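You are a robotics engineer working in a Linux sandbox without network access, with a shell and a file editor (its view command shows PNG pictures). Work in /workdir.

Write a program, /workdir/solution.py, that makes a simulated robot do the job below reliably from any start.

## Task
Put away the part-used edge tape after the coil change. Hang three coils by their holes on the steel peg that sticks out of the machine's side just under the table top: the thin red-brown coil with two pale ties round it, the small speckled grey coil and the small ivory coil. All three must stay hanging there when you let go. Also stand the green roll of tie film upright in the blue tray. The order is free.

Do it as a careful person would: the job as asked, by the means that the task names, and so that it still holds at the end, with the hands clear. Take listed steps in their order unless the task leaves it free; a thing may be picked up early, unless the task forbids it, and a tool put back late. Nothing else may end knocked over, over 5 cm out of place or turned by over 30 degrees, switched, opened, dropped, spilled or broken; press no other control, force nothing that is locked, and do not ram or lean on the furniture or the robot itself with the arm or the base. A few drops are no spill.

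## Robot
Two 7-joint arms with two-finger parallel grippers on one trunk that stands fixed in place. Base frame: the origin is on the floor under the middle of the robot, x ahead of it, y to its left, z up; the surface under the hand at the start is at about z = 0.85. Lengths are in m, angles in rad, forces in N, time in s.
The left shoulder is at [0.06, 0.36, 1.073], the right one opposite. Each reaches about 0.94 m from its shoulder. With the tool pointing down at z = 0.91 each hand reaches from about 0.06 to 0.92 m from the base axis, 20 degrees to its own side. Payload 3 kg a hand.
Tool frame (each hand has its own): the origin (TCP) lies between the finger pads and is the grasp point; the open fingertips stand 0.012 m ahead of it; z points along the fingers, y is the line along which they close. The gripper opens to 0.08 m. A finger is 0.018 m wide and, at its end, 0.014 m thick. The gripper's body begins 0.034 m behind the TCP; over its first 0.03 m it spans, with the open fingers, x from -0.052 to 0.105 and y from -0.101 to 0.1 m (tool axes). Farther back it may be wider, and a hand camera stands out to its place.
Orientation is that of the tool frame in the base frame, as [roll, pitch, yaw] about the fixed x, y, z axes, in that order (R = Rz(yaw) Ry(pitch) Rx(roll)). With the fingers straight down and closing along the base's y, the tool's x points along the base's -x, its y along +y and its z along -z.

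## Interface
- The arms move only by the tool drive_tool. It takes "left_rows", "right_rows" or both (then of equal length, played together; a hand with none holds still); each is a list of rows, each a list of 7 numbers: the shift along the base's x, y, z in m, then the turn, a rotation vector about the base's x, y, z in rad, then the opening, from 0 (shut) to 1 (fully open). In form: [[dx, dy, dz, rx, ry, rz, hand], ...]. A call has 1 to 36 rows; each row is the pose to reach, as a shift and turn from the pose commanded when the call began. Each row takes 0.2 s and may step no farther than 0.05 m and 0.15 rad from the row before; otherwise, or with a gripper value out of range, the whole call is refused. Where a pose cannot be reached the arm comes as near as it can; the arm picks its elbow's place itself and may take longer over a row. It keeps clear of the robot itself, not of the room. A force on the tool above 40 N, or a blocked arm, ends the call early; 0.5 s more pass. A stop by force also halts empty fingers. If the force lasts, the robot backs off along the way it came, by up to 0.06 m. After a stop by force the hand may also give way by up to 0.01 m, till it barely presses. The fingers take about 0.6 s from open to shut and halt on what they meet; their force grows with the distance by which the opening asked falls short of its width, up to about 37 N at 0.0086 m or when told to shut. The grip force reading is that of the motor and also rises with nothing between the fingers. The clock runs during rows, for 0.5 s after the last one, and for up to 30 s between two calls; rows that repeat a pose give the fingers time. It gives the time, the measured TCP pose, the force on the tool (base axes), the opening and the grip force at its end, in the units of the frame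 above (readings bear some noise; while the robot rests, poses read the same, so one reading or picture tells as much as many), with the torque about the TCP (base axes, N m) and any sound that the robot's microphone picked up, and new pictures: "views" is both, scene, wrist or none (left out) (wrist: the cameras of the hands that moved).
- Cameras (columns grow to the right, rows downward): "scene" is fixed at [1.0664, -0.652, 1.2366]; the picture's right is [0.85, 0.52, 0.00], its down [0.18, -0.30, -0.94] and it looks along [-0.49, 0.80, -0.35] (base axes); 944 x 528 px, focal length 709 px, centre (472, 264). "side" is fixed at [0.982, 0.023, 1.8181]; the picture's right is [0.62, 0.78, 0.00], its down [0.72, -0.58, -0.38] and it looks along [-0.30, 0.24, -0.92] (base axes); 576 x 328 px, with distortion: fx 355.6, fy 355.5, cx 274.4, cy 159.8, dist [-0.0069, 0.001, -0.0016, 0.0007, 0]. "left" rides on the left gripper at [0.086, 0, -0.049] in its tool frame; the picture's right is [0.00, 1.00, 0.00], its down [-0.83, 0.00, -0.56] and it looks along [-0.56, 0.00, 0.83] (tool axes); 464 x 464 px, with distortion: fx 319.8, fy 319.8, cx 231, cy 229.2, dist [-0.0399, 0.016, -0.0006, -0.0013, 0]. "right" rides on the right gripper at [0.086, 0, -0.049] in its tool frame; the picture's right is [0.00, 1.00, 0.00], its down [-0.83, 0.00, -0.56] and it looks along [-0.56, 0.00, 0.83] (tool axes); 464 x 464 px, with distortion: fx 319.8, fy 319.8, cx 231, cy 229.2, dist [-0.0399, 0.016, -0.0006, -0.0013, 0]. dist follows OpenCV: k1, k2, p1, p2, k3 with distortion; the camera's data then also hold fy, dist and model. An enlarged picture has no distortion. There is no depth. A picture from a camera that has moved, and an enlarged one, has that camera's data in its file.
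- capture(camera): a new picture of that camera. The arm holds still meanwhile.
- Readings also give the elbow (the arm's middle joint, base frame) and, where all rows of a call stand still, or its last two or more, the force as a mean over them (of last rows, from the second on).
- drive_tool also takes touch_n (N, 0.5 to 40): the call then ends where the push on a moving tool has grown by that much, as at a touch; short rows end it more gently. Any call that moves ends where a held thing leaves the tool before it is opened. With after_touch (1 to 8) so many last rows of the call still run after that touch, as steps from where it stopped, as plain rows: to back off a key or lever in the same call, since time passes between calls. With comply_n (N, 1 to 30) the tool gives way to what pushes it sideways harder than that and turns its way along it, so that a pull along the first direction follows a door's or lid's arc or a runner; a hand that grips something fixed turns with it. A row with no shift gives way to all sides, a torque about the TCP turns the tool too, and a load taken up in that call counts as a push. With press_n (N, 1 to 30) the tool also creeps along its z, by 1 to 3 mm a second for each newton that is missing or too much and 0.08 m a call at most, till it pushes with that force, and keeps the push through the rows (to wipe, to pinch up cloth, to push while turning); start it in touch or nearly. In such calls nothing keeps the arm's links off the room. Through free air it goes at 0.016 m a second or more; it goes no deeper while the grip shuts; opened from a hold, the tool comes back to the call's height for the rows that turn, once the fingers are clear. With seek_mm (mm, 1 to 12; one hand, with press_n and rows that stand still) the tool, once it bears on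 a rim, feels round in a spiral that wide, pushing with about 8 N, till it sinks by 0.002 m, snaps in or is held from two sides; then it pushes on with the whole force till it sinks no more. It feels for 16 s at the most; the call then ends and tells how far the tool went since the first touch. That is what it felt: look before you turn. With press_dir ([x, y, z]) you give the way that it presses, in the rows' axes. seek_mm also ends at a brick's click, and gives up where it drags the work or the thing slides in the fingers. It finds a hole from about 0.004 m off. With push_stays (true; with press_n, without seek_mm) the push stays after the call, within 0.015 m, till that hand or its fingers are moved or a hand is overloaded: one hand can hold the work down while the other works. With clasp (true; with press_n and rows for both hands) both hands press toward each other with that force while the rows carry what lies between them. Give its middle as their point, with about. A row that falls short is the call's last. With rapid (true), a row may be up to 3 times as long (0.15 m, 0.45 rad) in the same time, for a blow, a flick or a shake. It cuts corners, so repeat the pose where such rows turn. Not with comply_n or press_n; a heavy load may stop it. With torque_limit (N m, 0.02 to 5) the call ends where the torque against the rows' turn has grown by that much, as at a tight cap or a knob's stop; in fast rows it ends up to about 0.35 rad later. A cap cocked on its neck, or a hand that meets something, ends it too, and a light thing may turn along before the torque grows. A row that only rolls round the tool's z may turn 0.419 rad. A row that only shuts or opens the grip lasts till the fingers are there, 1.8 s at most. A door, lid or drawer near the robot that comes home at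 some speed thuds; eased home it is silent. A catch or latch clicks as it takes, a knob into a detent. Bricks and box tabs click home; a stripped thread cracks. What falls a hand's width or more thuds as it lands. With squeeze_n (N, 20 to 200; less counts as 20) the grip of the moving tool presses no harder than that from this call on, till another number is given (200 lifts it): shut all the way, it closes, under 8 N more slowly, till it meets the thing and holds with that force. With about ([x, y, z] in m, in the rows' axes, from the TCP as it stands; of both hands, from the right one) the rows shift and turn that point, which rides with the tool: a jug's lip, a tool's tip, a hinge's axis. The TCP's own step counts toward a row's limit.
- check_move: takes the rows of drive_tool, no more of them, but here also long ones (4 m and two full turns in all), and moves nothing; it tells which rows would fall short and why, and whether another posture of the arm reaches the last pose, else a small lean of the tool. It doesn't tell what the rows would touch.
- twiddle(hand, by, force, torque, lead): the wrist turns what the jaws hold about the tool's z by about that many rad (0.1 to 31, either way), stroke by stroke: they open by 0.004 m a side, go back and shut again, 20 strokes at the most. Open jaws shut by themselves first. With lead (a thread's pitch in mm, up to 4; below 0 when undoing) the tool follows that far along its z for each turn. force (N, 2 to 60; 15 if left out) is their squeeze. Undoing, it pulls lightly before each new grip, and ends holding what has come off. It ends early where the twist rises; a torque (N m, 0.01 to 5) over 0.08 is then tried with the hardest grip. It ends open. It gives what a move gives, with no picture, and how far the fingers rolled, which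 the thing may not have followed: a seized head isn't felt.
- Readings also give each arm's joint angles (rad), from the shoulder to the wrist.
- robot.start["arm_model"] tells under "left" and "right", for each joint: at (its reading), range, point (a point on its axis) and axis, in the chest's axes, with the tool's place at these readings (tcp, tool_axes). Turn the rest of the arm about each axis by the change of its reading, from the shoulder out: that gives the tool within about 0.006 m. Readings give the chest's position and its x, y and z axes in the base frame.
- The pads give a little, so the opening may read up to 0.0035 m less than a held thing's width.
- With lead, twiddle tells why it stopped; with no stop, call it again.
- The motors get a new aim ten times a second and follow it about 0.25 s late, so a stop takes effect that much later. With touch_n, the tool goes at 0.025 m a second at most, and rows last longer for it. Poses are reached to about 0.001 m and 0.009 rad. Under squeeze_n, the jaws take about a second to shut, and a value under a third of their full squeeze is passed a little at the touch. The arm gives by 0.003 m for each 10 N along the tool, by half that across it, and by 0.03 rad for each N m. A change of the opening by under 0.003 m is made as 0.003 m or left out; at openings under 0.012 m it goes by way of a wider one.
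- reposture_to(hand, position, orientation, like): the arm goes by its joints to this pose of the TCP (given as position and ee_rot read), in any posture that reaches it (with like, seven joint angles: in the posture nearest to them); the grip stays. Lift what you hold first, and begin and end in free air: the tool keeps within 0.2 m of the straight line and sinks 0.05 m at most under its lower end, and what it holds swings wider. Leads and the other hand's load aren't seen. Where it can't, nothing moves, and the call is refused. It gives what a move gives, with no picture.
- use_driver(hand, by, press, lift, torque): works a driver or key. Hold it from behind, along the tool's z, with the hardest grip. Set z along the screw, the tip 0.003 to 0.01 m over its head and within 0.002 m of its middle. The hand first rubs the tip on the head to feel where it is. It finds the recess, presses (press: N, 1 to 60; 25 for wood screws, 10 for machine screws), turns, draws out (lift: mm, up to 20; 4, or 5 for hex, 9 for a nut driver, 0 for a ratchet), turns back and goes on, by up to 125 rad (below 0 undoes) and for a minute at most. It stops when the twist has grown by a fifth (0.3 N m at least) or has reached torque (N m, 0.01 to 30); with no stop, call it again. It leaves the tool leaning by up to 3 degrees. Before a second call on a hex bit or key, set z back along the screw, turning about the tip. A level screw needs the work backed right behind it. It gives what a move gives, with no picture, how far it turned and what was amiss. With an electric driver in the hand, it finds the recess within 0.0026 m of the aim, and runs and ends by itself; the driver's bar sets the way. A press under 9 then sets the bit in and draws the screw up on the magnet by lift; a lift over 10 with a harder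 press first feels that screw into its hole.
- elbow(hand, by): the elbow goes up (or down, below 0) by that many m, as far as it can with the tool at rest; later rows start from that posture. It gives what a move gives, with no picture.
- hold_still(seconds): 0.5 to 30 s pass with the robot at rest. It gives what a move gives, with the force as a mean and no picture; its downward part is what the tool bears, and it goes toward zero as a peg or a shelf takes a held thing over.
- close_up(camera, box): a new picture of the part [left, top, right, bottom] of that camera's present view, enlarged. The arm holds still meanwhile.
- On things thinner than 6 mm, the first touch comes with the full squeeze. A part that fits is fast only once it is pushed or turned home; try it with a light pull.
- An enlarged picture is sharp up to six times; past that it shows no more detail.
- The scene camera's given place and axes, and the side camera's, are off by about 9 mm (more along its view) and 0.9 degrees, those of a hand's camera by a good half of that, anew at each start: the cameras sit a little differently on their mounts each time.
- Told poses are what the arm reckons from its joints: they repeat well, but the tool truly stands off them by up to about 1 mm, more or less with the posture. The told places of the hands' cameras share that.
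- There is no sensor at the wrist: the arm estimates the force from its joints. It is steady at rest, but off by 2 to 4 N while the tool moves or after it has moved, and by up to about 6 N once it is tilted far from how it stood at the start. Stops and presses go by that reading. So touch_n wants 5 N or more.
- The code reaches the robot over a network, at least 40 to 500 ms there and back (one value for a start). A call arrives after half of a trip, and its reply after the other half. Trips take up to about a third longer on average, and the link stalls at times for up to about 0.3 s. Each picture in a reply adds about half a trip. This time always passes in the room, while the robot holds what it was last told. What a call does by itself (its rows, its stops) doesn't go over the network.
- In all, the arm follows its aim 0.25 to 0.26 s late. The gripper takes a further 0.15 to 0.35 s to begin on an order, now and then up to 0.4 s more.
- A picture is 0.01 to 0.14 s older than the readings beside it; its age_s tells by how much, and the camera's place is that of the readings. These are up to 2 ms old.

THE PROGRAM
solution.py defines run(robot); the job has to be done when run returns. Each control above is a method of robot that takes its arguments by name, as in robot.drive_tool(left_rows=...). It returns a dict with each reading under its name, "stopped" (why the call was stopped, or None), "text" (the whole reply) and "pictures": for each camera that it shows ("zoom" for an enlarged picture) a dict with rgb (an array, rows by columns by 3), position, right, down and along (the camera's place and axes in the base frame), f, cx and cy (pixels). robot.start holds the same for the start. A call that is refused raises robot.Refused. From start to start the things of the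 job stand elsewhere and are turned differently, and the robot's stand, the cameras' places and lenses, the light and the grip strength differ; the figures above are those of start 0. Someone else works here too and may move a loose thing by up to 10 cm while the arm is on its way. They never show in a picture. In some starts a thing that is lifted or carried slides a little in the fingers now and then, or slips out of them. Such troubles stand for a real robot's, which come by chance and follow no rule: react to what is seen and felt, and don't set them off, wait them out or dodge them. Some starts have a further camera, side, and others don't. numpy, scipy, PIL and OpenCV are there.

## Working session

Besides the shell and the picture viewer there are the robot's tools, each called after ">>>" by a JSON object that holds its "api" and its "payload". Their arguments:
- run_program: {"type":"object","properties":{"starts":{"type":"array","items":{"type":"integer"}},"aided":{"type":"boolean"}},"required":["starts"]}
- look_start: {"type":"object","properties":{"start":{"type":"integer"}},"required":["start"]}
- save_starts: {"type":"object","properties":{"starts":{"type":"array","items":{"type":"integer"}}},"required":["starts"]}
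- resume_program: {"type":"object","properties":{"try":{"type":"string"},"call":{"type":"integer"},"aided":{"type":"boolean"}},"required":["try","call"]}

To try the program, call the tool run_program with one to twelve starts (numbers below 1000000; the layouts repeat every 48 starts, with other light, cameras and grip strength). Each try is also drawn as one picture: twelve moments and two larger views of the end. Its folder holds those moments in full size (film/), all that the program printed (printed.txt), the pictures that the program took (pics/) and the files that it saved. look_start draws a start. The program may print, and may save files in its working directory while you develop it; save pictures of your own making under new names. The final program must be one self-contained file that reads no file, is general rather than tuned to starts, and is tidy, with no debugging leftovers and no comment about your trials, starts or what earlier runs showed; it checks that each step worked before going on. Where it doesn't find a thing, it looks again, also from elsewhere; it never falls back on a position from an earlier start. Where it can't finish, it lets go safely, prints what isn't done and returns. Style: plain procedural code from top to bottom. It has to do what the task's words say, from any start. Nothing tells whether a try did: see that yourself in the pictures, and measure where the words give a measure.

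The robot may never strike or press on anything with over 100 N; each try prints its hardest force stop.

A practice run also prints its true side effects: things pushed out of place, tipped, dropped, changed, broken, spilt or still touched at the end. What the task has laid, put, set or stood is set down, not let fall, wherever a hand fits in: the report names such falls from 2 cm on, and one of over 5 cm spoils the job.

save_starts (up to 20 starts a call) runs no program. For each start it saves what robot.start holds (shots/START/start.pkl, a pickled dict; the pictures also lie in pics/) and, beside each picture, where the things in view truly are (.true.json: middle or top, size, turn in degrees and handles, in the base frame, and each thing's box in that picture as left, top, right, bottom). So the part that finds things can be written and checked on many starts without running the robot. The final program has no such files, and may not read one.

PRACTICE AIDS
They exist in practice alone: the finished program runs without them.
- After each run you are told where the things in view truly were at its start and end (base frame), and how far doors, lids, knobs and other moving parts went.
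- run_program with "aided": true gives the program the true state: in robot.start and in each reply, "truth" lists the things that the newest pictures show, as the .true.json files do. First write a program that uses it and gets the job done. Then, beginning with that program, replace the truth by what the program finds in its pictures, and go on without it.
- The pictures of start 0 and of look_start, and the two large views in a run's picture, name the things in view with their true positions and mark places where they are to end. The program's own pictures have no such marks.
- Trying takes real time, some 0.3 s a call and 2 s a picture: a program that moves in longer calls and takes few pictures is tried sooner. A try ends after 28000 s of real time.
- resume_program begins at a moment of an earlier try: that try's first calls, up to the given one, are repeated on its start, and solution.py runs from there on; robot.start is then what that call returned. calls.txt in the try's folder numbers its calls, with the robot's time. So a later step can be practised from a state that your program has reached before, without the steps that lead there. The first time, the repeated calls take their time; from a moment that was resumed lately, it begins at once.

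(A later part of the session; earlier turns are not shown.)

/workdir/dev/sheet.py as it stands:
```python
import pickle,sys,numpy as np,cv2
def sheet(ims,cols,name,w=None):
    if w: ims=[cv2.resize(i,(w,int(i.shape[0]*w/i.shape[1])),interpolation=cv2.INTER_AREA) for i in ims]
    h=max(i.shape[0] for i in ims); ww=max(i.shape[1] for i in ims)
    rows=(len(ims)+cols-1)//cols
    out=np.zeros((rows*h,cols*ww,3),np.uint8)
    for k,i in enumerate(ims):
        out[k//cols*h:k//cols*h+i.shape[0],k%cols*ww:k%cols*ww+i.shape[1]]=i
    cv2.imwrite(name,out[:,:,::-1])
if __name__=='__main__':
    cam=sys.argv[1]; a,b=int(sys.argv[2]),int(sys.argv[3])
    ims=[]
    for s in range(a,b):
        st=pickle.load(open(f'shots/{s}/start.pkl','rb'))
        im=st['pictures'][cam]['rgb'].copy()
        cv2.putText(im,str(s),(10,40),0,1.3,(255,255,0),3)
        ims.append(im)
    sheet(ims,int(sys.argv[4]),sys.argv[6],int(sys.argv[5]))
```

```bash
cd /workdir && ls dev && cat dev/p_head.py && cat dev/p_motion.py
```

```text
e1.py
e2.py
e3.py
kin.py
lib.py
logs.py
p_head.py
p_job0.py
p_motion.py
p_plan.py
p_see.py
p_trace.py
p_truth.py
sheet.py
show.py
study1.py
study2.py
study3.py
t_col.py
t_dims.py
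t_held.py
t_over.py
t_plan.py
t_polar.py
t_ring.py
vlib.py
"""Hang three tape coils on the machine's peg and stand the green film roll in the blue tray."""
import cv2
import numpy as np
from scipy import ndimage, optimize
from scipy.spatial.transform import Rotation

UP = np.array([0.0, 0.0, 1.0])
TABLE = 0.85
COILS = {
    "red": dict(outer=0.128, inner=0.100, height=0.022, grasp=0.014),
    "grey": dict(outer=0.095, inner=0.076, height=0.018, grasp=0.014),
    "ivory": dict(outer=0.085, inner=0.068, height=0.032, grasp=0.019),
}
ROLL_RADIUS, ROLL_HEIGHT = 0.03, 0.072
TRAY_HALF, TRAY_RIM, TRAY_FLOOR = np.array([0.085, 0.06]), 0.045, 0.005
JAR_RADIUS, JAR_HEIGHT = 0.043, 0.131
PARK = {"left": (0.30, 0.60, 1.15), "right": (0.38, -0.42, 1.15)}

readings = {}
aim = {}
opening = {}
arms = {}
world = {}


class Setback(Exception):
    """A step did not work out."""


# ---------------------------------------------------------------- geometry

def unit(a):
    return np.asarray(a, float) / np.linalg.norm(a)


def level(a):
    return np.array([a[0], a[1], 0.0])


def at_height(p, z):
    return np.array([p[0], p[1], z])


def turn(axis, angle):
    x, y, z = axis
    k = np.array([[0, -z, y], [z, 0, -x], [-y, x, 0]])
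    return np.eye(3) + np.sin(angle) * k + (1 - np.cos(angle)) * k @ k


def rotvec(matrix):
    return Rotation.from_matrix(matrix).as_rotvec()


def tool_axes(closing, pointing):
    """The tool's axes as columns, from the line of closing and the way the fingers point."""
    z = unit(pointing)
    y = unit(closing - z * (z @ closing))
    return np.column_stack([np.cross(y, z), y, z])


# ---------------------------------------------------------------- the arms' kinematics

def read_arm(start, hand):
    model, chest = start["arm_model"][hand], np.array(start["chest position"])
    left, _, right = np.linalg.svd(np.array(model["tool_axes"]).T)
    low, high = np.array(model["range"]).T
    return dict(at=np.array(model["at"]), low=low, high=high, points=np.array(model["point"]) + chest,
                axes=[unit(a) for a in model["axis"]], tcp=np.array(model["tcp"]) + chest, tool=left @ right)


def forward(hand, q):
    """The tool's place and axes, and the joints' points and axes, at these joint angles."""
    arm, rot, shift = arms[hand], np.eye(3), np.zeros(3)
    points, axes = np.zeros((7, 3)), np.zeros((7, 3))
    for i in range(7):
        points[i], axes[i] = rot @ arm["points"][i] + shift, rot @ arm["axes"][i]
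        rot = rot @ turn(arm["axes"][i], q[i] - arm["at"][i])
        shift = points[i] - rot @ arm["points"][i]
    return rot @ arm["tcp"] + shift, rot @ arm["tool"], points, axes


def inverse(hand, p, axes, like):
    """Joint angles near `like` that put the tool at this pose, clear of their ends; else None."""
    low, high = arms[hand]["low"] + 0.08, arms[hand]["high"] - 0.08
    low[3] = 0.55
    q = np.clip(like, low, high)
    for _ in range(60):
        now, rot, points, joint_axes = forward(hand, q)
        error = np.r_[p - now, 0.3 * rotvec(axes @ rot.T)]
        if np.linalg.norm(error) < 5e-4:
            return q
        jacobian = np.vstack([np.cross(joint_axes, now - points).T, 0.3 * joint_axes.T])
        step = jacobian.T @ np.linalg.solve(jacobian @ jacobian.T + 2e-4 * np.eye(6), error)
        q = np.clip(q + step * min(1.0, 0.3 / np.abs(step).max()), low, high)
    return None


def shoulder(hand):
    return arms[hand]["points"][0]


def outward(hand, p):
    return unit(level(p - shoulder(hand)))


def posture(hand, p, axes):
    """Joint angles for a pose with the fingers pointing down or forward and down, elbow up."""
    out = outward(hand, p)
    sign = arms[hand]["axes"][0][2]
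    pitch = np.arctan2(axes[:, 2] @ out, -axes[2, 2])
    yaw = np.arctan2(-axes[:, 1] @ out, axes[:, 1] @ np.cross(UP, out))
    wrist = (-sign * yaw + 3.9) % (2 * np.pi) - 3.9
    return inverse(hand, p, axes, [sign * np.arctan2(out[1], out[0]), 0.4, 0, 1.7, 0, 1.0 - pitch, wrist])


# ---------------------------------------------------------------- moving

def note(reply):
    readings.update(reply)
    return reply


def pose(hand):
    return (np.array(readings[hand + "_position"]),
            Rotation.from_euler("xyz", readings[hand + "_ee_rot"]).as_matrix())


def joints(hand):
    return np.array(readings[hand + "_joint angles"])


def width(hand):
    return readings[hand + "_grip_width"]


def follow(robot, hand, path, **options):
    """Drive through a list of poses; True if the tool came to the last one unhindered."""
    for first in range(0, len(path), 36):
        part = path[first:first + 36]
        p0, axes0 = aim[hand]
        rows = [np.r_[p - p0, rotvec(axes @ axes0.T), opening[hand]].tolist() for p, axes in part]
        reply = note(robot.drive_tool(**{hand + "_rows": rows}, **options))
        trace(hand, part[-1], reply)  #DEV
        if reply["stopped"] or np.linalg.norm(pose(hand)[0] - part[-1][0]) > 0.005:
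            aim[hand] = pose(hand)
            return False
        aim[hand] = part[-1]
    return True


def eased(steps):
    """Fractions of a way that begins and ends gently, in steps of 1 / `steps` at the most."""
    n = max(1, int(np.ceil(1.5 * steps)))
    s = np.arange(1, n + 1) / n
    return s * s * (3 - 2 * s)


def line(start, end, step):
    (p0, axes0), (p1, axes1) = start, end
    swing = rotvec(axes1 @ axes0.T)
    steps = max(np.linalg.norm(p1 - p0) / step, np.linalg.norm(swing) / 0.13)
    return [(p0 + s * (p1 - p0), Rotation.from_rotvec(s * swing).as_matrix() @ axes0) for s in eased(steps)]


def joint_line(hand, q0, q1):
    """The tool's poses while all joints go evenly from one posture to another."""
    poses = [forward(hand, q0 + s * (q1 - q0))[:2] for s in np.linspace(0, 1, 21)]
    steps = max(max(np.linalg.norm(p1 - p0) / 0.035, np.linalg.norm(rotvec(axes1 @ axes0.T)) / 0.125)
                for (p0, axes0), (p1, axes1) in zip(poses, poses[1:]))
    return [forward(hand, q0 + s * (q1 - q0))[:2] for s in eased(20 * steps)]


def move(robot, hand, p, axes=None, step=0.04, **options):
    """Go straight to a pose; True if the tool got there unhindered."""
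    goal = (np.array(p, float), aim[hand][1] if axes is None else axes)
    return follow(robot, hand, line(aim[hand], goal, step), **options)


def feel(robot, hand, p, axes=None, force=7):
    """Go straight to a pose, slowly and only as far as the first touch; True if there was none."""
    return move(robot, hand, p, axes, step=0.007, touch_n=force)


def travel(robot, hand, p, axes, q=None):
    """Take the arm by its joints to a pose in free air."""
    p = np.array(p, float)
    q = posture(hand, p, axes) if q is None else q
    if q is None:
        raise Setback("the %s hand can't reach a place it needs" % hand)
    try:
        reply = note(robot.reposture_to(hand=hand, position=p.tolist(), like=q.tolist(),
                                        orientation=Rotation.from_matrix(axes).as_euler("xyz").tolist()))
    except robot.Refused as why:
        raise Setback("the %s arm found no way: %s" % (hand, why))
    trace(hand, (p, axes), reply)  #DEV
    if reply["stopped"] or np.linalg.norm(pose(hand)[0] - p) > 0.005:
        aim[hand] = pose(hand)
        raise Setback("the %s arm was stopped on its way" % hand)
    aim[hand] = (p, axes)


def set_fingers(robot, hand, gap, **options):
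    opening[hand] = float(np.clip(gap / 0.08, 0, 1))
    follow(robot, hand, [aim[hand]], **options)


def rise(robot, hand, z):
    p = aim[hand][0]
    if p[2] < z - 0.002:
        back = max(0.0, np.linalg.norm(level(p - shoulder(hand))) - 0.74)
        move(robot, hand, at_height(p, z) - min(back, 0.04) * outward(hand, p))


def park(robot, hand):
    if np.linalg.norm(aim[hand][0] - PARK[hand]) > 0.01:
        rise(robot, hand, TABLE + 0.2)
        travel(robot, hand, PARK[hand], tool_axes(np.array([0.0, 1.0, 0.0]), -UP))
```

```bash
cd /workdir && cat dev/p_see.py && cat dev/p_plan.py && cat dev/p_trace.py && cat dev/p_truth.py
```

```text
# ---------------------------------------------------------------- pictures

def project(pic, points):
    """Pixels of points in the base frame; points behind the camera land far outside."""
    local = (points - pic["position"]) @ np.column_stack([pic["right"], pic["down"], pic["along"]])
    x, y = np.moveaxis(np.clip(local[..., :2] / np.maximum(local[..., 2:], 1e-4), -2, 2), -1, 0)
    k1, k2, p1, p2, k3 = pic["dist"]
    r2 = x * x + y * y
    gain = 1 + r2 * (k1 + r2 * (k2 + r2 * k3))
    return np.stack([pic["cx"] + pic["f"] * (x * gain + 2 * p1 * x * y + p2 * (r2 + 2 * x * x)),
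                     pic["cy"] + pic["fy"] * (y * gain + 2 * p2 * x * y + p1 * (r2 + 2 * y * y))], -1)


def cast(pic, pixels, z):
    """The points at height z that show at these pixels."""
    lens = np.array([[pic["f"], 0, pic["cx"]], [0, pic["fy"], pic["cy"]], [0, 0, 1]])
    flat = cv2.undistortPoints(np.array(pixels, float).reshape(-1, 1, 2), lens, np.array(pic["dist"]))[:, 0]
    rays = flat @ np.array([pic["right"], pic["down"]]) + pic["along"]
    return pic["position"] + rays * ((z - pic["position"][2]) / np.minimum(rays[:, 2:], -1e-3))


def sample(image, pixels):
    """The image's values at these pixels (rows of points), 0 outside it."""
    return cv2.remap(image, pixels.astype(np.float32), None, cv2.INTER_LINEAR)


def clear_of_fingers(pic, gap):
    """1 where the picture shows the room, 0 on the hand's own fingers and along the border."""
    clear = np.zeros(pic["rgb"].shape[:2], np.float32)
    clear[3:-3, 3:-3] = 1
    p, axes = pic["tool"]
    for side in (-1, 1):
        corners = [(x, side * (gap / 2 + y), z) for x in (-0.013, 0.013)
                   for y, z in ((-0.003, 0.015), (0.018, 0.015), (0.032, -0.02), (0.032, -0.034), (-0.003, -0.034))]
        cv2.fillConvexPoly(clear, cv2.convexHull(project(pic, p + corners @ axes.T).astype(np.int32)), 0)
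    return clear


def gradients(image, blur):
    """How strongly the colour changes at each pixel, and across which doubled angle."""
    image = cv2.GaussianBlur(image, (0, 0), blur)
    gx, gy = (cv2.Sobel(image, -1, dx, 1 - dx) / 8 for dx in (1, 0))
    xx, xy, yy = (gx * gx).mean(2), (gx * gy).mean(2), (gy * gy).mean(2)
    return np.sqrt(xx + yy), np.dstack([xx - yy, 2 * xy]) / (xx + yy + 1e-12)[..., None]


def edges(pic, blur):
    """Per pixel the direction across a sharp edge, as a doubled angle, of length 0 (no edge) to 1."""
    image = np.log(pic["rgb"].astype(np.float32) + 25)
    grey = image.mean(2, keepdims=True)
    image = grey + CHROMA * (image - grey)
    fine, direction = gradients(image, blur)
    sharp = np.maximum(fine - gradients(image, WIDE * blur)[0], 0) * blur
    return direction * (pic["clear"] * sharp / (sharp + EDGE))[..., None]


def climb(score, start, spread, rounds=8):
    """The best-scoring set of numbers near `start`, by trying ever closer round the best so far."""
    scatter = np.random.default_rng(0).uniform(-1, 1, (rounds, 60 * len(start), len(start)))
    scatter[:, 0] = 0
    best = np.array(start, float)
    for i in range(rounds):
        tries = best + scatter[i] * spread * 0.6 ** i
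        scores = score(tries)
        best = tries[np.argmax(scores)]
    return best, scores.max()


def ring_score(pic, field, margin, ring, tops, normals=UP, shapes=(0, 0, 0), count=48):
    """How well rings with their upper faces here match the picture's edges, from 0 to 1."""
    normals = np.reshape(normals, (-1, 1, 3))
    across = np.cross(normals, pic["right"])
    across /= np.linalg.norm(across, axis=2, keepdims=True)
    angles = np.linspace(0, 2 * np.pi, count, endpoint=False)[:, None]
    spokes = np.cos(angles) * across + np.sin(angles) * np.cross(normals, across)
    bulge = (np.reshape(shapes, (-1, 3)) @ np.hstack([angles ** 0, np.cos(2 * angles), np.sin(2 * angles)]).T)[..., None]
    total, seen = 0, 0
    for radius, side in ((ring["outer"], 1), (ring["inner"], -1)):
        for depth in (0, ring["height"]):
            points = tops[:, None] + (radius + bulge) * spokes - depth * normals
            wall_shows = side * np.sum((pic["position"] - points) * spokes, 2) > 0
            pixels = project(pic, points)
            step = np.roll(pixels, -1, 1) - np.roll(pixels, 1, 1)
            off = side * step[..., ::-1] * (-1, 1) / (np.linalg.norm(step, axis=2, keepdims=True) + 1e-9)
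            doubled = np.stack([off[..., 0] ** 2 - off[..., 1] ** 2, 2 * off[..., 0] * off[..., 1]], 2)
            on, beside = (np.sum(sample(field, at) * doubled, 2) for at in (pixels, pixels + margin * off))
            weight = sample(pic["clear"], pixels) * (wall_shows if depth else 1 - INSIDE * wall_shows)
            total += np.sum(weight * (on - np.maximum(beside, 0) * (wall_shows == bool(depth))), 1)
            seen += np.sum(weight, 1)
    return total / (seen + 0.3 * count)


# ---------------------------------------------------------------- choosing grips

def hand_points(gap):
    """Points on the hand's outline, in the tool frame; the first eight are the fingertips."""
    fingers = [(x, side * (gap / 2 + y), z) for y, z in ((0, 0.012), (0.014, 0.012), (0.02, -0.012), (0.026, -0.034))
               for x in (-0.009, 0.009) for side in (-1, 1)]
    body = [(side * x, y, z) for x, z in ((0.018, -0.034), (0.029, -0.04), (0.03, -0.07), (0.03, -0.1))
            for y in np.linspace(-0.101, 0.101, 11) for side in (-1, 1)]
    camera = list(product((-0.052, 0.065, 0.105), (-0.022, 0.022), (-0.036, -0.08)))
    wrist = [(0.055 * np.cos(a), 0.055 * np.sin(a), z) for a in np.arange(8) * np.pi / 4 for z in (-0.12, -0.165, -0.21)]
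    return np.array(fingers + body + camera + wrist)


def room(points, apart_from):
    """How far points are from the nearest thing on the table, one thing left out."""
    height = points[..., 2] - TABLE
    gaps = np.full(height.shape, 1.0)
    for name, shape in SHAPES.items():
        if name in places and name != apart_from:
            out = np.linalg.norm(points[..., :2] - places[name][:2], axis=-1)
            beside = np.maximum(out - shape["outer"], shape.get("inner", -1) - out)
            gaps = np.minimum(gaps, np.maximum(beside, height - shape["height"]))
    if "tray" in places:
        local = (points - places["tray"]) @ turn(UP, world["tray yaw"])
        beside = np.abs(np.max(np.abs(local[..., :2]) - TRAY_HALF + 0.002, axis=-1)) - 0.002
        gaps = np.minimum(gaps, np.maximum(beside, height - TRAY_RIM))
    return gaps


def grip_poses(centre, grips):
    """The tool's poses for grips on a thing. A grip is a row: the heading; the lean of the line of closing;
    the tilt of the fingers toward the heading; the TCP ahead of, left of and above the thing's centre."""
    grips = np.reshape(grips, (-1, 6))
    frames = Rotation.from_euler("ZX", grips[:, :2])
    axes = (frames * Rotation.from_euler("Y", -grips[:, 2:3])).as_matrix() * (1, -1, -1)
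    return centre + Rotation.from_euler("Z", grips[:, :1]).apply(grips[:, 3:]), axes


def spare_reach(hand, p, axes):
    """How much farther the arm could stretch at these poses."""
    to_wrist = p - 0.2104 * axes[:, :, 2] - shoulder(hand)
    along = np.sum(to_wrist * axes[:, :, 2], 1)
    return 0.7187 - np.hypot(along, np.sqrt(np.sum(to_wrist ** 2, 1) - along ** 2) - 0.088)


def hand_room(name, p, axes, gap):
    """The room round the hand at these poses and on its way in to them; below 0 where it would hit the table."""
    points = p[:, None] + np.einsum("nij,kj->nki", axes, hand_points(gap))
    way_in = stand_off(p, axes) - p
    gaps = np.min([room(points + s * way_in[:, None], name).min(1) for s in (0, 0.33, 0.66, 1)], 0)
    low = (points[:, :8, 2].min(1) < TABLE + 0.0015) | (points[:, 8:, 2].min(1) < TABLE + 0.008)
    return np.where(low, -1, gaps)


def stand_off(p, axes):
    return p - 0.05 * axes[..., 2] + 0.02 * UP


def arm_room(hand, q):
    points = forward(hand, q)[2]
    spine = np.vstack([np.linspace(points[3], points[5], 12), np.linspace(points[5], points[6], 3)])
    return min(room(spine, "roll").min(), spine[:, 2].min() - TABLE) - 0.062

_log = open('trace.txt', 'w')
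_print = print
def print(*a, **k):
    _print(*a, file=_log, flush=True)
    if a and isinstance(a[0], str) and a[0].split(' ')[0] in ('MOVED', 'BLOCKED', 'MISSED', 'LOST', 'SETBACK', 'ROLL LIES'):
        _print(' '.join(str(x) for x in a)[:300])
def trace(hand, goal, reply):
    p, R = pose(hand)
    f = lambda a, n=3: ' '.join('%.*f' % (n, x) for x in a)
    print('  %s t%.0f p %s e %.1f/%.3f q %s F %s T %s w %.4f g%.0f %s' % (hand[0], readings['t'], f(p), 1000 * np.linalg.norm(p - goal[0]),
          np.linalg.norm(rotvec(R @ goal[1].T)), f(joints(hand), 2), f(readings[hand + '_wrist_force'], 0), f(readings[hand + '_torque'], 2), width(hand), readings[hand + '_grip_force'],
          (reply['stopped'] or '')[:150]), [l[:150] for l in reply['text'].split('\n') if 'sound' in l or 'reach' in l or 'heard' in l] or '')

import json
NAMES = {'red': 'red-brown tape coil', 'grey': 'small grey tape coil', 'ivory': 'small ivory tape coil', 'roll': 'green tie film roll', 'tray': 'offcut tray', 'peg': 'coil peg'}
TR = {}
LOG = []
def picture(robot, hand, tag=''):
    r = robot.capture(camera=hand)
    for t in r.get('truth', []): TR[t['name']] = t
    pic = r['pictures'][hand]
    LOG.append(dict(tag=tag, hand=hand, pic=pic, truth=r.get('truth'), pose=pose(hand), width=width(hand), known=dict(TR)))
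    return pic
def dump():
    import pickle
    pickle.dump(LOG, open('log.pkl', 'wb'))
def tc(name):
    t = TR[NAMES[name]]
    return np.array(t.get('centre', t.get('top')))
def held_report(robot, hand, name, tag):
    picture(robot, hand, tag + ' ' + name)
    p, R = pose(hand)
    print('HELD', tag, name, np.round(1000 * R.T @ (tc(name) - p), 0), 'tilt', TR[NAMES[name]]['tilt'], 'yaw', TR[NAMES[name]]['yaw'])
```

```bash
cd /workdir && cat dev/p_job0.py && cat dev/vlib.py && cat dev/logs.py && cat dev/kin.py && cat dev/t_plan.py
```

```text
def survey(robot):
    for t in robot.start['truth']: TR[t['name']] = t
    flat = tool_axes(np.array([0.0, 1.0, 0.0]), -UP)
    for hand, p in (('right', (0.40, -0.10, 1.30)), ('left', (0.40, 0.36, 1.30))):
        move(robot, hand, p, flat)
        picture(robot, hand, 'survey')
    u = unit([1, 1, 0]); P = tc('peg')
    world['in'] = u; world['side'] = np.cross(UP, u); world['peg'] = P
    for n in COILS: world[n] = tc(n)
    world['hung'] = []


def peg_views(robot):
    u, v, P = world['in'], world['side'], world['peg']
    stud = P - 0.055 * u + 0.02 * UP
    for yaw, pitch in ((0, 0.0), (0.8, 0.0), (-0.8, 0.0)):
        d = turn(UP, yaw) @ u
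        axes = tool_axes(np.cross(UP, d), -UP * np.cos(pitch) + d * np.sin(pitch))
        along = axes @ np.array([-0.56, 0, 0.83])
        p = stud + 0.02 * u - 0.22 * along - axes @ np.array([0.086, 0, -0.049])
        travel(robot, 'right', p, axes) if yaw == 0 else move(robot, 'right', p, axes)
        picture(robot, 'right', 'peg')


def coil_grasp(hand, name, centre):
    coil = COILS[name]
    middle = (coil["outer"] + coil["inner"]) / 2
    best = None
    for angle in (0, 0.3, -0.3, 0.6, -0.6, 0.9, -0.9):
        out = turn(UP, angle) @ outward(hand, centre)
        axes = tool_axes(out if hand == "left" else -out, -UP)
        p = at_height(centre - middle * out, TABLE + coil["grasp"])
        q = posture(hand, p + 0.05 * UP, axes)
        if q is None or q[3] < 0.8:
            continue
        finger = p - 0.04 * out
        room = min([0.02] + [np.linalg.norm(level(finger - world[n])) - COILS[n]["outer"] for n in COILS if n != name and n not in world['hung']])
        score = room - 0.003 * abs(angle)
        if best is None or score > best[0]:
            best = (score, p, axes)
    return best and best[1:]


def pick_coil(robot, hand, name):
    coil = COILS[name]
    wall = coil['outer'] - coil['inner']
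    for attempt in range(5):
        g = coil_grasp(hand, name, world[name])
        if g is None:
            return False
        p, axes = g
        rise(robot, hand, TABLE + 0.2)
        travel(robot, hand, at_height(p, TABLE + 0.2) - 0.04 * outward(hand, p) + 0.04 * axes[:, 0], axes)
        picture(robot, hand, 'hover ' + name)
        world[name] = tc(name)
        g = coil_grasp(hand, name, world[name])
        if g is None:
            return False
        p, axes = g
        opening[hand] = (wall + 0.036) / 0.08
        move(robot, hand, at_height(p, TABLE + coil['height'] + 0.035), axes)
        picture(robot, hand, 'low ' + name)
        if np.linalg.norm(tc(name) - world[name]) > 0.004:
            print('MOVED', name, world[name], tc(name)); world[name] = tc(name)
            continue
        if not feel(robot, hand, p) and pose(hand)[0][2] > p[2] + 0.004:
            print('BLOCKED'); continue
        set_fingers(robot, hand, 0, squeeze_n=200)
        if abs(width(hand) - wall) > 0.004:
            print('MISSED'); set_fingers(robot, hand, wall + 0.036); continue
        held_report(robot, hand, name, 'gripped')
        return True
    raise Setback('no grip')


def carry(robot, hand, path, name, **kw):
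    ok = follow(robot, hand, path, **kw)
    if width(hand) < 0.008 or not ok:
        print('LOST', name, readings['text'][-600:])
        picture(robot, hand, 'lost ' + name); r = robot.capture(camera='scene')
        robot.hold_still(seconds=2); r = robot.capture(camera='side')
        for t in r['truth']: TR[t['name']] = t
        print(TR[NAMES[name]])
        world[name] = tc(name)
        set_fingers(robot, hand, 0.08)
        raise Setback('lost')


def stage(robot, name):
    park(robot, 'right')
    coil = COILS[name]; u, v, P = world['in'], world['side'], world['peg']
    middle = (coil["outer"] + coil["inner"]) / 2
    best = None
    for du in (0.0, 0.03, 0.06):
        for dv in np.arange(-0.1, 0.25, 0.025):
            c = at_height(P + (0.07 + coil['outer'] + du) * u + dv * v, TABLE)
            far = max(np.linalg.norm(level(c - shoulder(h))) - middle for h in arms)
            room = min([0.03] + [np.linalg.norm(level(c - world[n])) - COILS[n]["outer"] - coil['outer'] for n in COILS if n != name and n not in world['hung']])
            if room > 0.01 and (best is None or far < best[0]): best = (far, c)
    print('STAGE', name, best)
    if not pick_coil(robot, 'left', name): raise Setback('out of reach')
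    p, axes = aim['left']; c = best[1]; out = outward('left', c)
    end = at_height(c - middle * out, p[2]); axes1 = tool_axes(out, -UP)
    a, b = (p + 0.06 * UP, axes), (end + 0.06 * UP, axes1)
    carry(robot, 'left', line(aim['left'], a, 0.02), name)
    carry(robot, 'left', line(a, b, 0.03), name)
    held_report(robot, 'left', name, 'staged')
    feel(robot, 'left', end - 0.002 * UP, force=6)
    set_fingers(robot, 'left', coil['outer'] - coil['inner'] + 0.03)
    rise(robot, 'left', TABLE + 0.2)
    world[name] = c
    park(robot, 'left')


def hang(robot, name):
    coil = COILS[name]; u, v, P = world['in'], world['side'], world['peg']; hand = 'right'
    middle = (coil["outer"] + coil["inner"]) / 2
    a = turn(v, np.radians(5)) @ u
    axes = tool_axes(-v, a); up = axes[:, 0]
    def tcp(far_face, above): return P + (far_face - coil['grasp']) * a + (above - coil['inner']) * up - middle * v
    far = 0.058 - 0.006 - sum(COILS[n]['height'] + 0.007 for n in world['hung'])
    p, ax = aim[hand]
    lift = (at_height(p, TABLE + 0.1), ax)
    carry(robot, hand, line(aim[hand], lift, 0.02), name)
    top = (at_height(P - 0.17 * u - 0.05 * v, TABLE + 0.15), tool_axes(-u, -UP))
    carry(robot, hand, line(lift, top, 0.04), name)
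    held_report(robot, hand, name, 'top')
    q0 = joints(hand)
    pre = tcp(-0.12, 0.034)
    q1 = inverse(hand, pre, axes, [-0.55, 1.2, 0.5, 2.15, 2.05, 1.2, -0.35])
    carry(robot, hand, joint_line(hand, q0, q1), name)
    move(robot, hand, pre, axes)
    held_report(robot, hand, name, 'pre')
    past = -0.048 + coil['height'] + 0.006
    move(robot, hand, tcp(-0.075, 0.034), step=0.02)
    ok = [feel(robot, hand, tcp(past, 0.034)), feel(robot, hand, tcp(past, 0.01)), feel(robot, hand, tcp(far, 0.01)), feel(robot, hand, tcp(far, -0.012), force=6)]
    print('THREAD', ok, 'stop above', (pose(hand)[0] - tcp(far, 0)) @ up)
    held_report(robot, hand, name, 'down')
    set_fingers(robot, hand, coil['outer'] - coil['inner'] + 0.03)
    move(robot, hand, tcp(-0.12, 0), step=0.02)
    world['hung'].append(name)
    opening[hand] = 1.0
    move(robot, hand, P - 0.2 * u - 0.04 * v + 0.0 * UP)
    picture(robot, hand, 'front ' + name)
    travel(robot, hand, at_height(P - 0.1 * u - 0.1 * v, TABLE + 0.12), top[1])
    picture(robot, hand, 'above ' + name)
    for n in world['hung']: print('HUNG', n, np.round([(tc(n) - P) @ u, (tc(n) - P) @ v, tc(n)[2]], 3), TR[NAMES[n]]['tilt'], TR[NAMES[n]]['yaw'])


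def roll(robot):
    hand = 'left'; park(robot, 'right'); opening[hand] = 1.0
    u, v, P = world['in'], world['side'], world['peg']
    jar = P + 0.693 * u + 0.31 * v
    travel(robot, hand, (0.6, 0.42, 1.2), tool_axes(np.array([0, 1., 0]), -UP)); set_fingers(robot, hand, 0.08)
    picture(robot, hand, 'far')
    for attempt in range(6):
        c = tc('roll'); world['roll'] = c
        if TR[NAMES['roll']]['tilt'] > 10: print('ROLL LIES'); return
        if np.linalg.norm(level(c - tc('tray'))) < 0.03: return
        g = at_height(c, TABLE + 0.057); best = None
        for b in np.radians([0, 15, 25, 35, 45, 55]):
            for yaw in np.arange(-1.2, 1.3, 0.2):
                d = turn(UP, yaw) @ outward(hand, c); z = np.sin(b) * d - np.cos(b) * UP
                axes = tool_axes(np.cross(d, UP) * (1 if b > 0 else -1), z)
                pts = np.array([[x, y, zz] for x in (-0.025, 0.025) for y in np.linspace(-0.1, 0.1, 9) for zz in (-0.034, -0.07, -0.1)] + [[0.105, 0, -0.04], [0.08, 0, -0.034], [-0.052, 0, -0.034]]) @ axes.T + g
                room = np.maximum(np.linalg.norm((pts - jar)[:, :2], axis=1) - JAR_RADIUS, pts[:, 2] - TABLE - JAR_HEIGHT).min()
                score = min(room, 0.025) - 0.01 * b - 0.002 * abs(yaw)
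                if (best is None or score > best[0]) and posture(hand, g + 0.003 * d, axes) is not None:
                    best = (score, axes, b, yaw, room)
        _, axes, b, yaw, room = best; print('ROLL GRASP', np.degrees(b), yaw, room)
        z = axes[:, 2]
        travel(robot, hand, g - 0.16 * z + 0.04 * UP, axes)
        picture(robot, hand, 'hover roll')
        move(robot, hand, g - 0.07 * z)
        picture(robot, hand, 'low roll')
        if np.linalg.norm(tc('roll') - c) > 0.004:
            print('MOVED roll'); move(robot, hand, g - 0.16 * z + 0.04 * UP); continue
        feel(robot, hand, g)
        set_fingers(robot, hand, 0, squeeze_n=25)
        held_report(robot, hand, 'roll', 'gripped')
        try:
            direct = b < np.radians(30)
            end = at_height(tc('tray'), g[2] + TRAY_FLOOR) if direct else at_height(P + 0.3 * u + 0.12 * v, g[2])
            swing = np.arctan2(np.cross(outward(hand, g), outward(hand, end))[2], outward(hand, g) @ outward(hand, end))
            A = (g + 0.07 * UP - 0.015 * outward(hand, g), axes); B = (at_height(end, g[2] + 0.07), turn(UP, swing) @ axes)
            carry(robot, hand, line(aim[hand], A, 0.02), 'roll')
            carry(robot, hand, line(A, B, 0.03), 'roll')
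            held_report(robot, hand, 'roll', 'over')
            move(robot, hand, end + 0.02 * UP, step=0.02)
            feel(robot, hand, end - 0.004 * UP, force=6)
            set_fingers(robot, hand, 0.08)
            move(robot, hand, aim[hand][0] - 0.06 * B[1][:, 2] + 0.03 * UP, step=0.02)
        except Setback as why:
            print('SETBACK', why)
        rise(robot, hand, TABLE + 0.22)
        picture(robot, hand, 'after roll'); robot.capture(camera='scene')


def run(robot):
    note(robot.start)
    for hand in PARK:
        arms[hand], aim[hand], opening[hand] = read_arm(robot.start, hand), pose(hand), 1.0
    try:
        survey(robot)
        peg_views(robot)
        for attempt in range(6):
            left = [n for n in COILS if n not in world['hung']]
            if not left: break
            name = min(left, key=lambda n: np.linalg.norm(level(world[n] - shoulder('right'))) - COILS[n]['outer'])
            print('COIL', name)
            try:
                park(robot, 'left')
                if not pick_coil(robot, 'right', name):
                    stage(robot, name)
                    if not pick_coil(robot, 'right', name): continue
                hang(robot, name)
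            except Setback as why:
                print('SETBACK', why)
                if world[name][2] < 0.8: break
        roll(robot)
        park(robot, 'left')
    finally:
        dump()
import sys,glob,pickle,os,time
sys.path.insert(0,'/workdir/dev')
from sheet import sheet
for f in os.environ.get('PARTS','p_head p_motion p_see').split(): exec(open(f'/workdir/dev/{f}.py').read())
np.set_printoptions(precision=3,suppress=True,linewidth=200)
NAMES = {'red': 'red-brown tape coil', 'grey': 'small grey tape coil', 'ivory': 'small ivory tape coil', 'roll': 'green tie film roll', 'tray': 'offcut tray', 'peg': 'coil peg'}
def log(run):
    L=pickle.load(open(f'/workdir/runs/{run}/log.pkl','rb'))
    for e in L:
        e['run']=run; pic=e['pic']; pic['tool']=e['pose']; pic['clear']=clear_of_fingers(pic,e['width'])
    return L
def runs(pat='0*'): return sorted(p.split('/')[-2] for p in glob.glob(f'/workdir/runs/{pat}/log.pkl'))
def tr(e,name,seen=False):
    t={t['name']:t for t in e['truth']} if seen else e['known']
    t=t.get(NAMES.get(name,name))
    return None if t is None else np.array(t.get('centre',t.get('top')))
def draw(im,px,col=(255,0,255),scale=1):
    for x,y in px.reshape(-1,2)*scale+(scale-1)/2:
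        if 0<=x<im.shape[1] and 0<=y<im.shape[0]: cv2.circle(im,(int(round(x)),int(round(y))),1 if scale>1 else 0,col,-1)
def label(im,s): cv2.putText(im,s,(5,18),0,0.55,(255,255,0),2); return im
import pickle,cv2,sys,glob
sys.path.insert(0,'/workdir/dev')
from sheet import sheet
def log(run): return pickle.load(open(f'/workdir/runs/{run}/log.pkl','rb'))
def show(items,cols,w,out='/workdir/viz/a.png'):
    ims=[]
    for run,tags in items:
        L=log(run)
        for t in tags:
            for e in [e for e in L if e['tag']==t][:(3 if t=='peg' else 2 if t=='survey' else 1)]:
                im=e['pic']['rgb'].copy(); cv2.putText(im,f'{run[4:]} {t}',(5,20),0,0.6,(255,255,0),2); ims.append(im)
    sheet(ims,cols,out,w=w)
import numpy as np, pickle, json, glob
from scipy.spatial.transform import Rotation as Rot
np.set_printoptions(precision=3,suppress=True,linewidth=200)
def load(s): return pickle.load(open(f'/workdir/shots/{s}/start.pkl','rb'))
def truth(s):
    th={}
    for f in glob.glob(f'/workdir/shots/{s}/pics/*.true.json'):
        for t in json.load(open(f))['things']: th[t['name']]=t
    return th
def rot(a,t):
    x,y,z=a; c=np.cos(t); s=np.sin(t); k=1-c
    return np.array([[c+x*x*k,x*y*k-z*s,x*z*k+y*s],[y*x*k+z*s,c+y*y*k,y*z*k-x*s],[z*x*k-y*s,z*y*k+x*s,c+z*z*k]])
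def model(st,hand):
    m=st['arm_model'][hand]; c=np.array(st['chest position'])
    ax=np.array(m['axis']); ax/=np.linalg.norm(ax,axis=1)[:,None]
    U,_,V=np.linalg.svd(np.array(m['tool_axes']).T)
    return dict(at=np.array(m['at']),lo=np.array(m['range'])[:,0],hi=np.array(m['range'])[:,1],pt=np.array(m['point'])+c,ax=ax,tcp=np.array(m['tcp'])+c,R=U@V)
def fk(m,q):
    R=np.eye(3); t=np.zeros(3); P=np.zeros((7,3)); A=np.zeros((7,3))
    for i in range(7):
        P[i]=R@m['pt'][i]+t; A[i]=R@m['ax'][i]
        R=R@rot(m['ax'][i],q[i]-m['at'][i]); t=P[i]-R@m['pt'][i]
    return R@m['tcp']+t,R@m['R'],P,A
def logR(R):
    w=np.array([R[2,1]-R[1,2],R[0,2]-R[2,0],R[1,0]-R[0,1]])/2; s=np.linalg.norm(w); c=(np.trace(R)-1)/2
    if s<1e-6: return w if c>0 else Rot.from_matrix(R).as_rotvec()
    return w*np.arctan2(s,c)/s
def ik(m,p,R,q,it=60,centre=0.0):
    q=np.array(q,float); mid=(m['lo']+m['hi'])/2; half=(m['hi']-m['lo'])/2
    for k in range(it):
        pp,RR,P,A=fk(m,q)
        e=np.r_[p-pp,0.3*logR(R@RR.T)]
        if np.linalg.norm(e)<2e-4 and (centre==0 or k>it//2): return q,True
        J=np.vstack([np.cross(A,pp-P).T,0.3*A.T])
        Ji=J.T@np.linalg.inv(J@J.T+4e-4*np.eye(6))
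        dq=Ji@e
        if centre and k<it//2:
            x=(q-mid)/half
            g=-centre*x**5
            n=np.linalg.svd(J)[2][-1]
            dq+=n*(n@g)
        s=np.abs(dq).max()
        if s>0.3: dq*=0.3/s
        q=np.clip(q+dq,m['lo'],m['hi'])
    return q,np.linalg.norm(e)<1e-3
def margin(m,q): return min((q-m['lo']).min(),(m['hi']-q).min())
import os; os.environ['PARTS']='p_head p_motion p_plan'
exec(open('dev/vlib.py').read())
from itertools import product
import kin
st=kin.load(0)
for h in PARK: arms[h]=read_arm(st,h)
print(arms['left']['points'],arms['left']['low'],arms['left']['high'],arms['left']['at'],arms['left']['tcp'])
SHAPES=dict(COILS,jar=dict(outer=.043,height=.108),lid=dict(outer=.037,height=.131),cup=dict(outer=.039,height=.08))
places={}
u=unit([1,1,0]); v=np.cross(UP,u)
def setup(s):
    th=kin.truth(s); P=np.array(th['coil peg']['top'])
    places.clear(); places['jar']=places['lid']=P+.693*u+.31*v; places['cup']=P+.783*u+.27*v
    places['tray']=np.array(th['offcut tray']['top']); world['tray yaw']=np.radians(th['offcut tray']['yaw'])
    return P,np.array(th['green tie film roll']['centre'])
setup(13)
for p,b,yaw in (((.927,.432,.960),35,0.083),((.925,.431,.961),35,.083),((.919,.441,.965),45,-.117)):
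    pp,ax=grip_poses(np.array(p),[yaw,0,np.radians(b),0,0,0]); print('contact model',room(pp+hand_points(.08)@ax[0].T,'roll').min())
def plan(c,leans):
    out=outward('left',c); y0=np.arctan2(out[1],out[0])
    G=np.array([(y0+y,l,t,a,0,h) for y,l,t,a,h in product(np.arange(-16,16)*np.pi/16,leans,np.radians([0,15,25,35,45,55,65,75]),(0,-.008,-.015),(.014,.021,.027))])
    p,ax=grip_poses(c,G); ok=spare_reach('left',p,ax)>0.001
    G,p,ax=G[ok],p[ok],ax[ok]
    if not len(G): return None
    r=hand_room('roll',p,ax,.08)
    cost=-np.minimum(r,.02)+.004*G[:,2]+.025*np.abs(G[:,1])+.6*np.abs(G[:,3])+.3*np.abs(G[:,5]-.021)
    n=0
    for i in np.argsort(cost)[:300]:
        q=posture('left',p[i],ax[i]); n+=1
        if q is not None and arm_room('left',q)>0.005: return r[i],np.degrees(G[i,0]-y0),np.degrees(G[i,1]),np.degrees(G[i,2]),G[i,3],G[i,5],arm_room('left',q),n
if __name__=='__main__':
  for s in (13,32,19,3,1,11,35,21,26,17,5,7,29,27):
    P,c=setup(s); t=time.time()
    print(s,'%.3f'%np.linalg.norm(level(c-shoulder('left'))),[None if x is None else np.array(x).round(3) for x in (plan(c,[0]),plan(c,[0,.15,-.15,.3,-.3]))],'%.1fs'%(time.time()-t))
```

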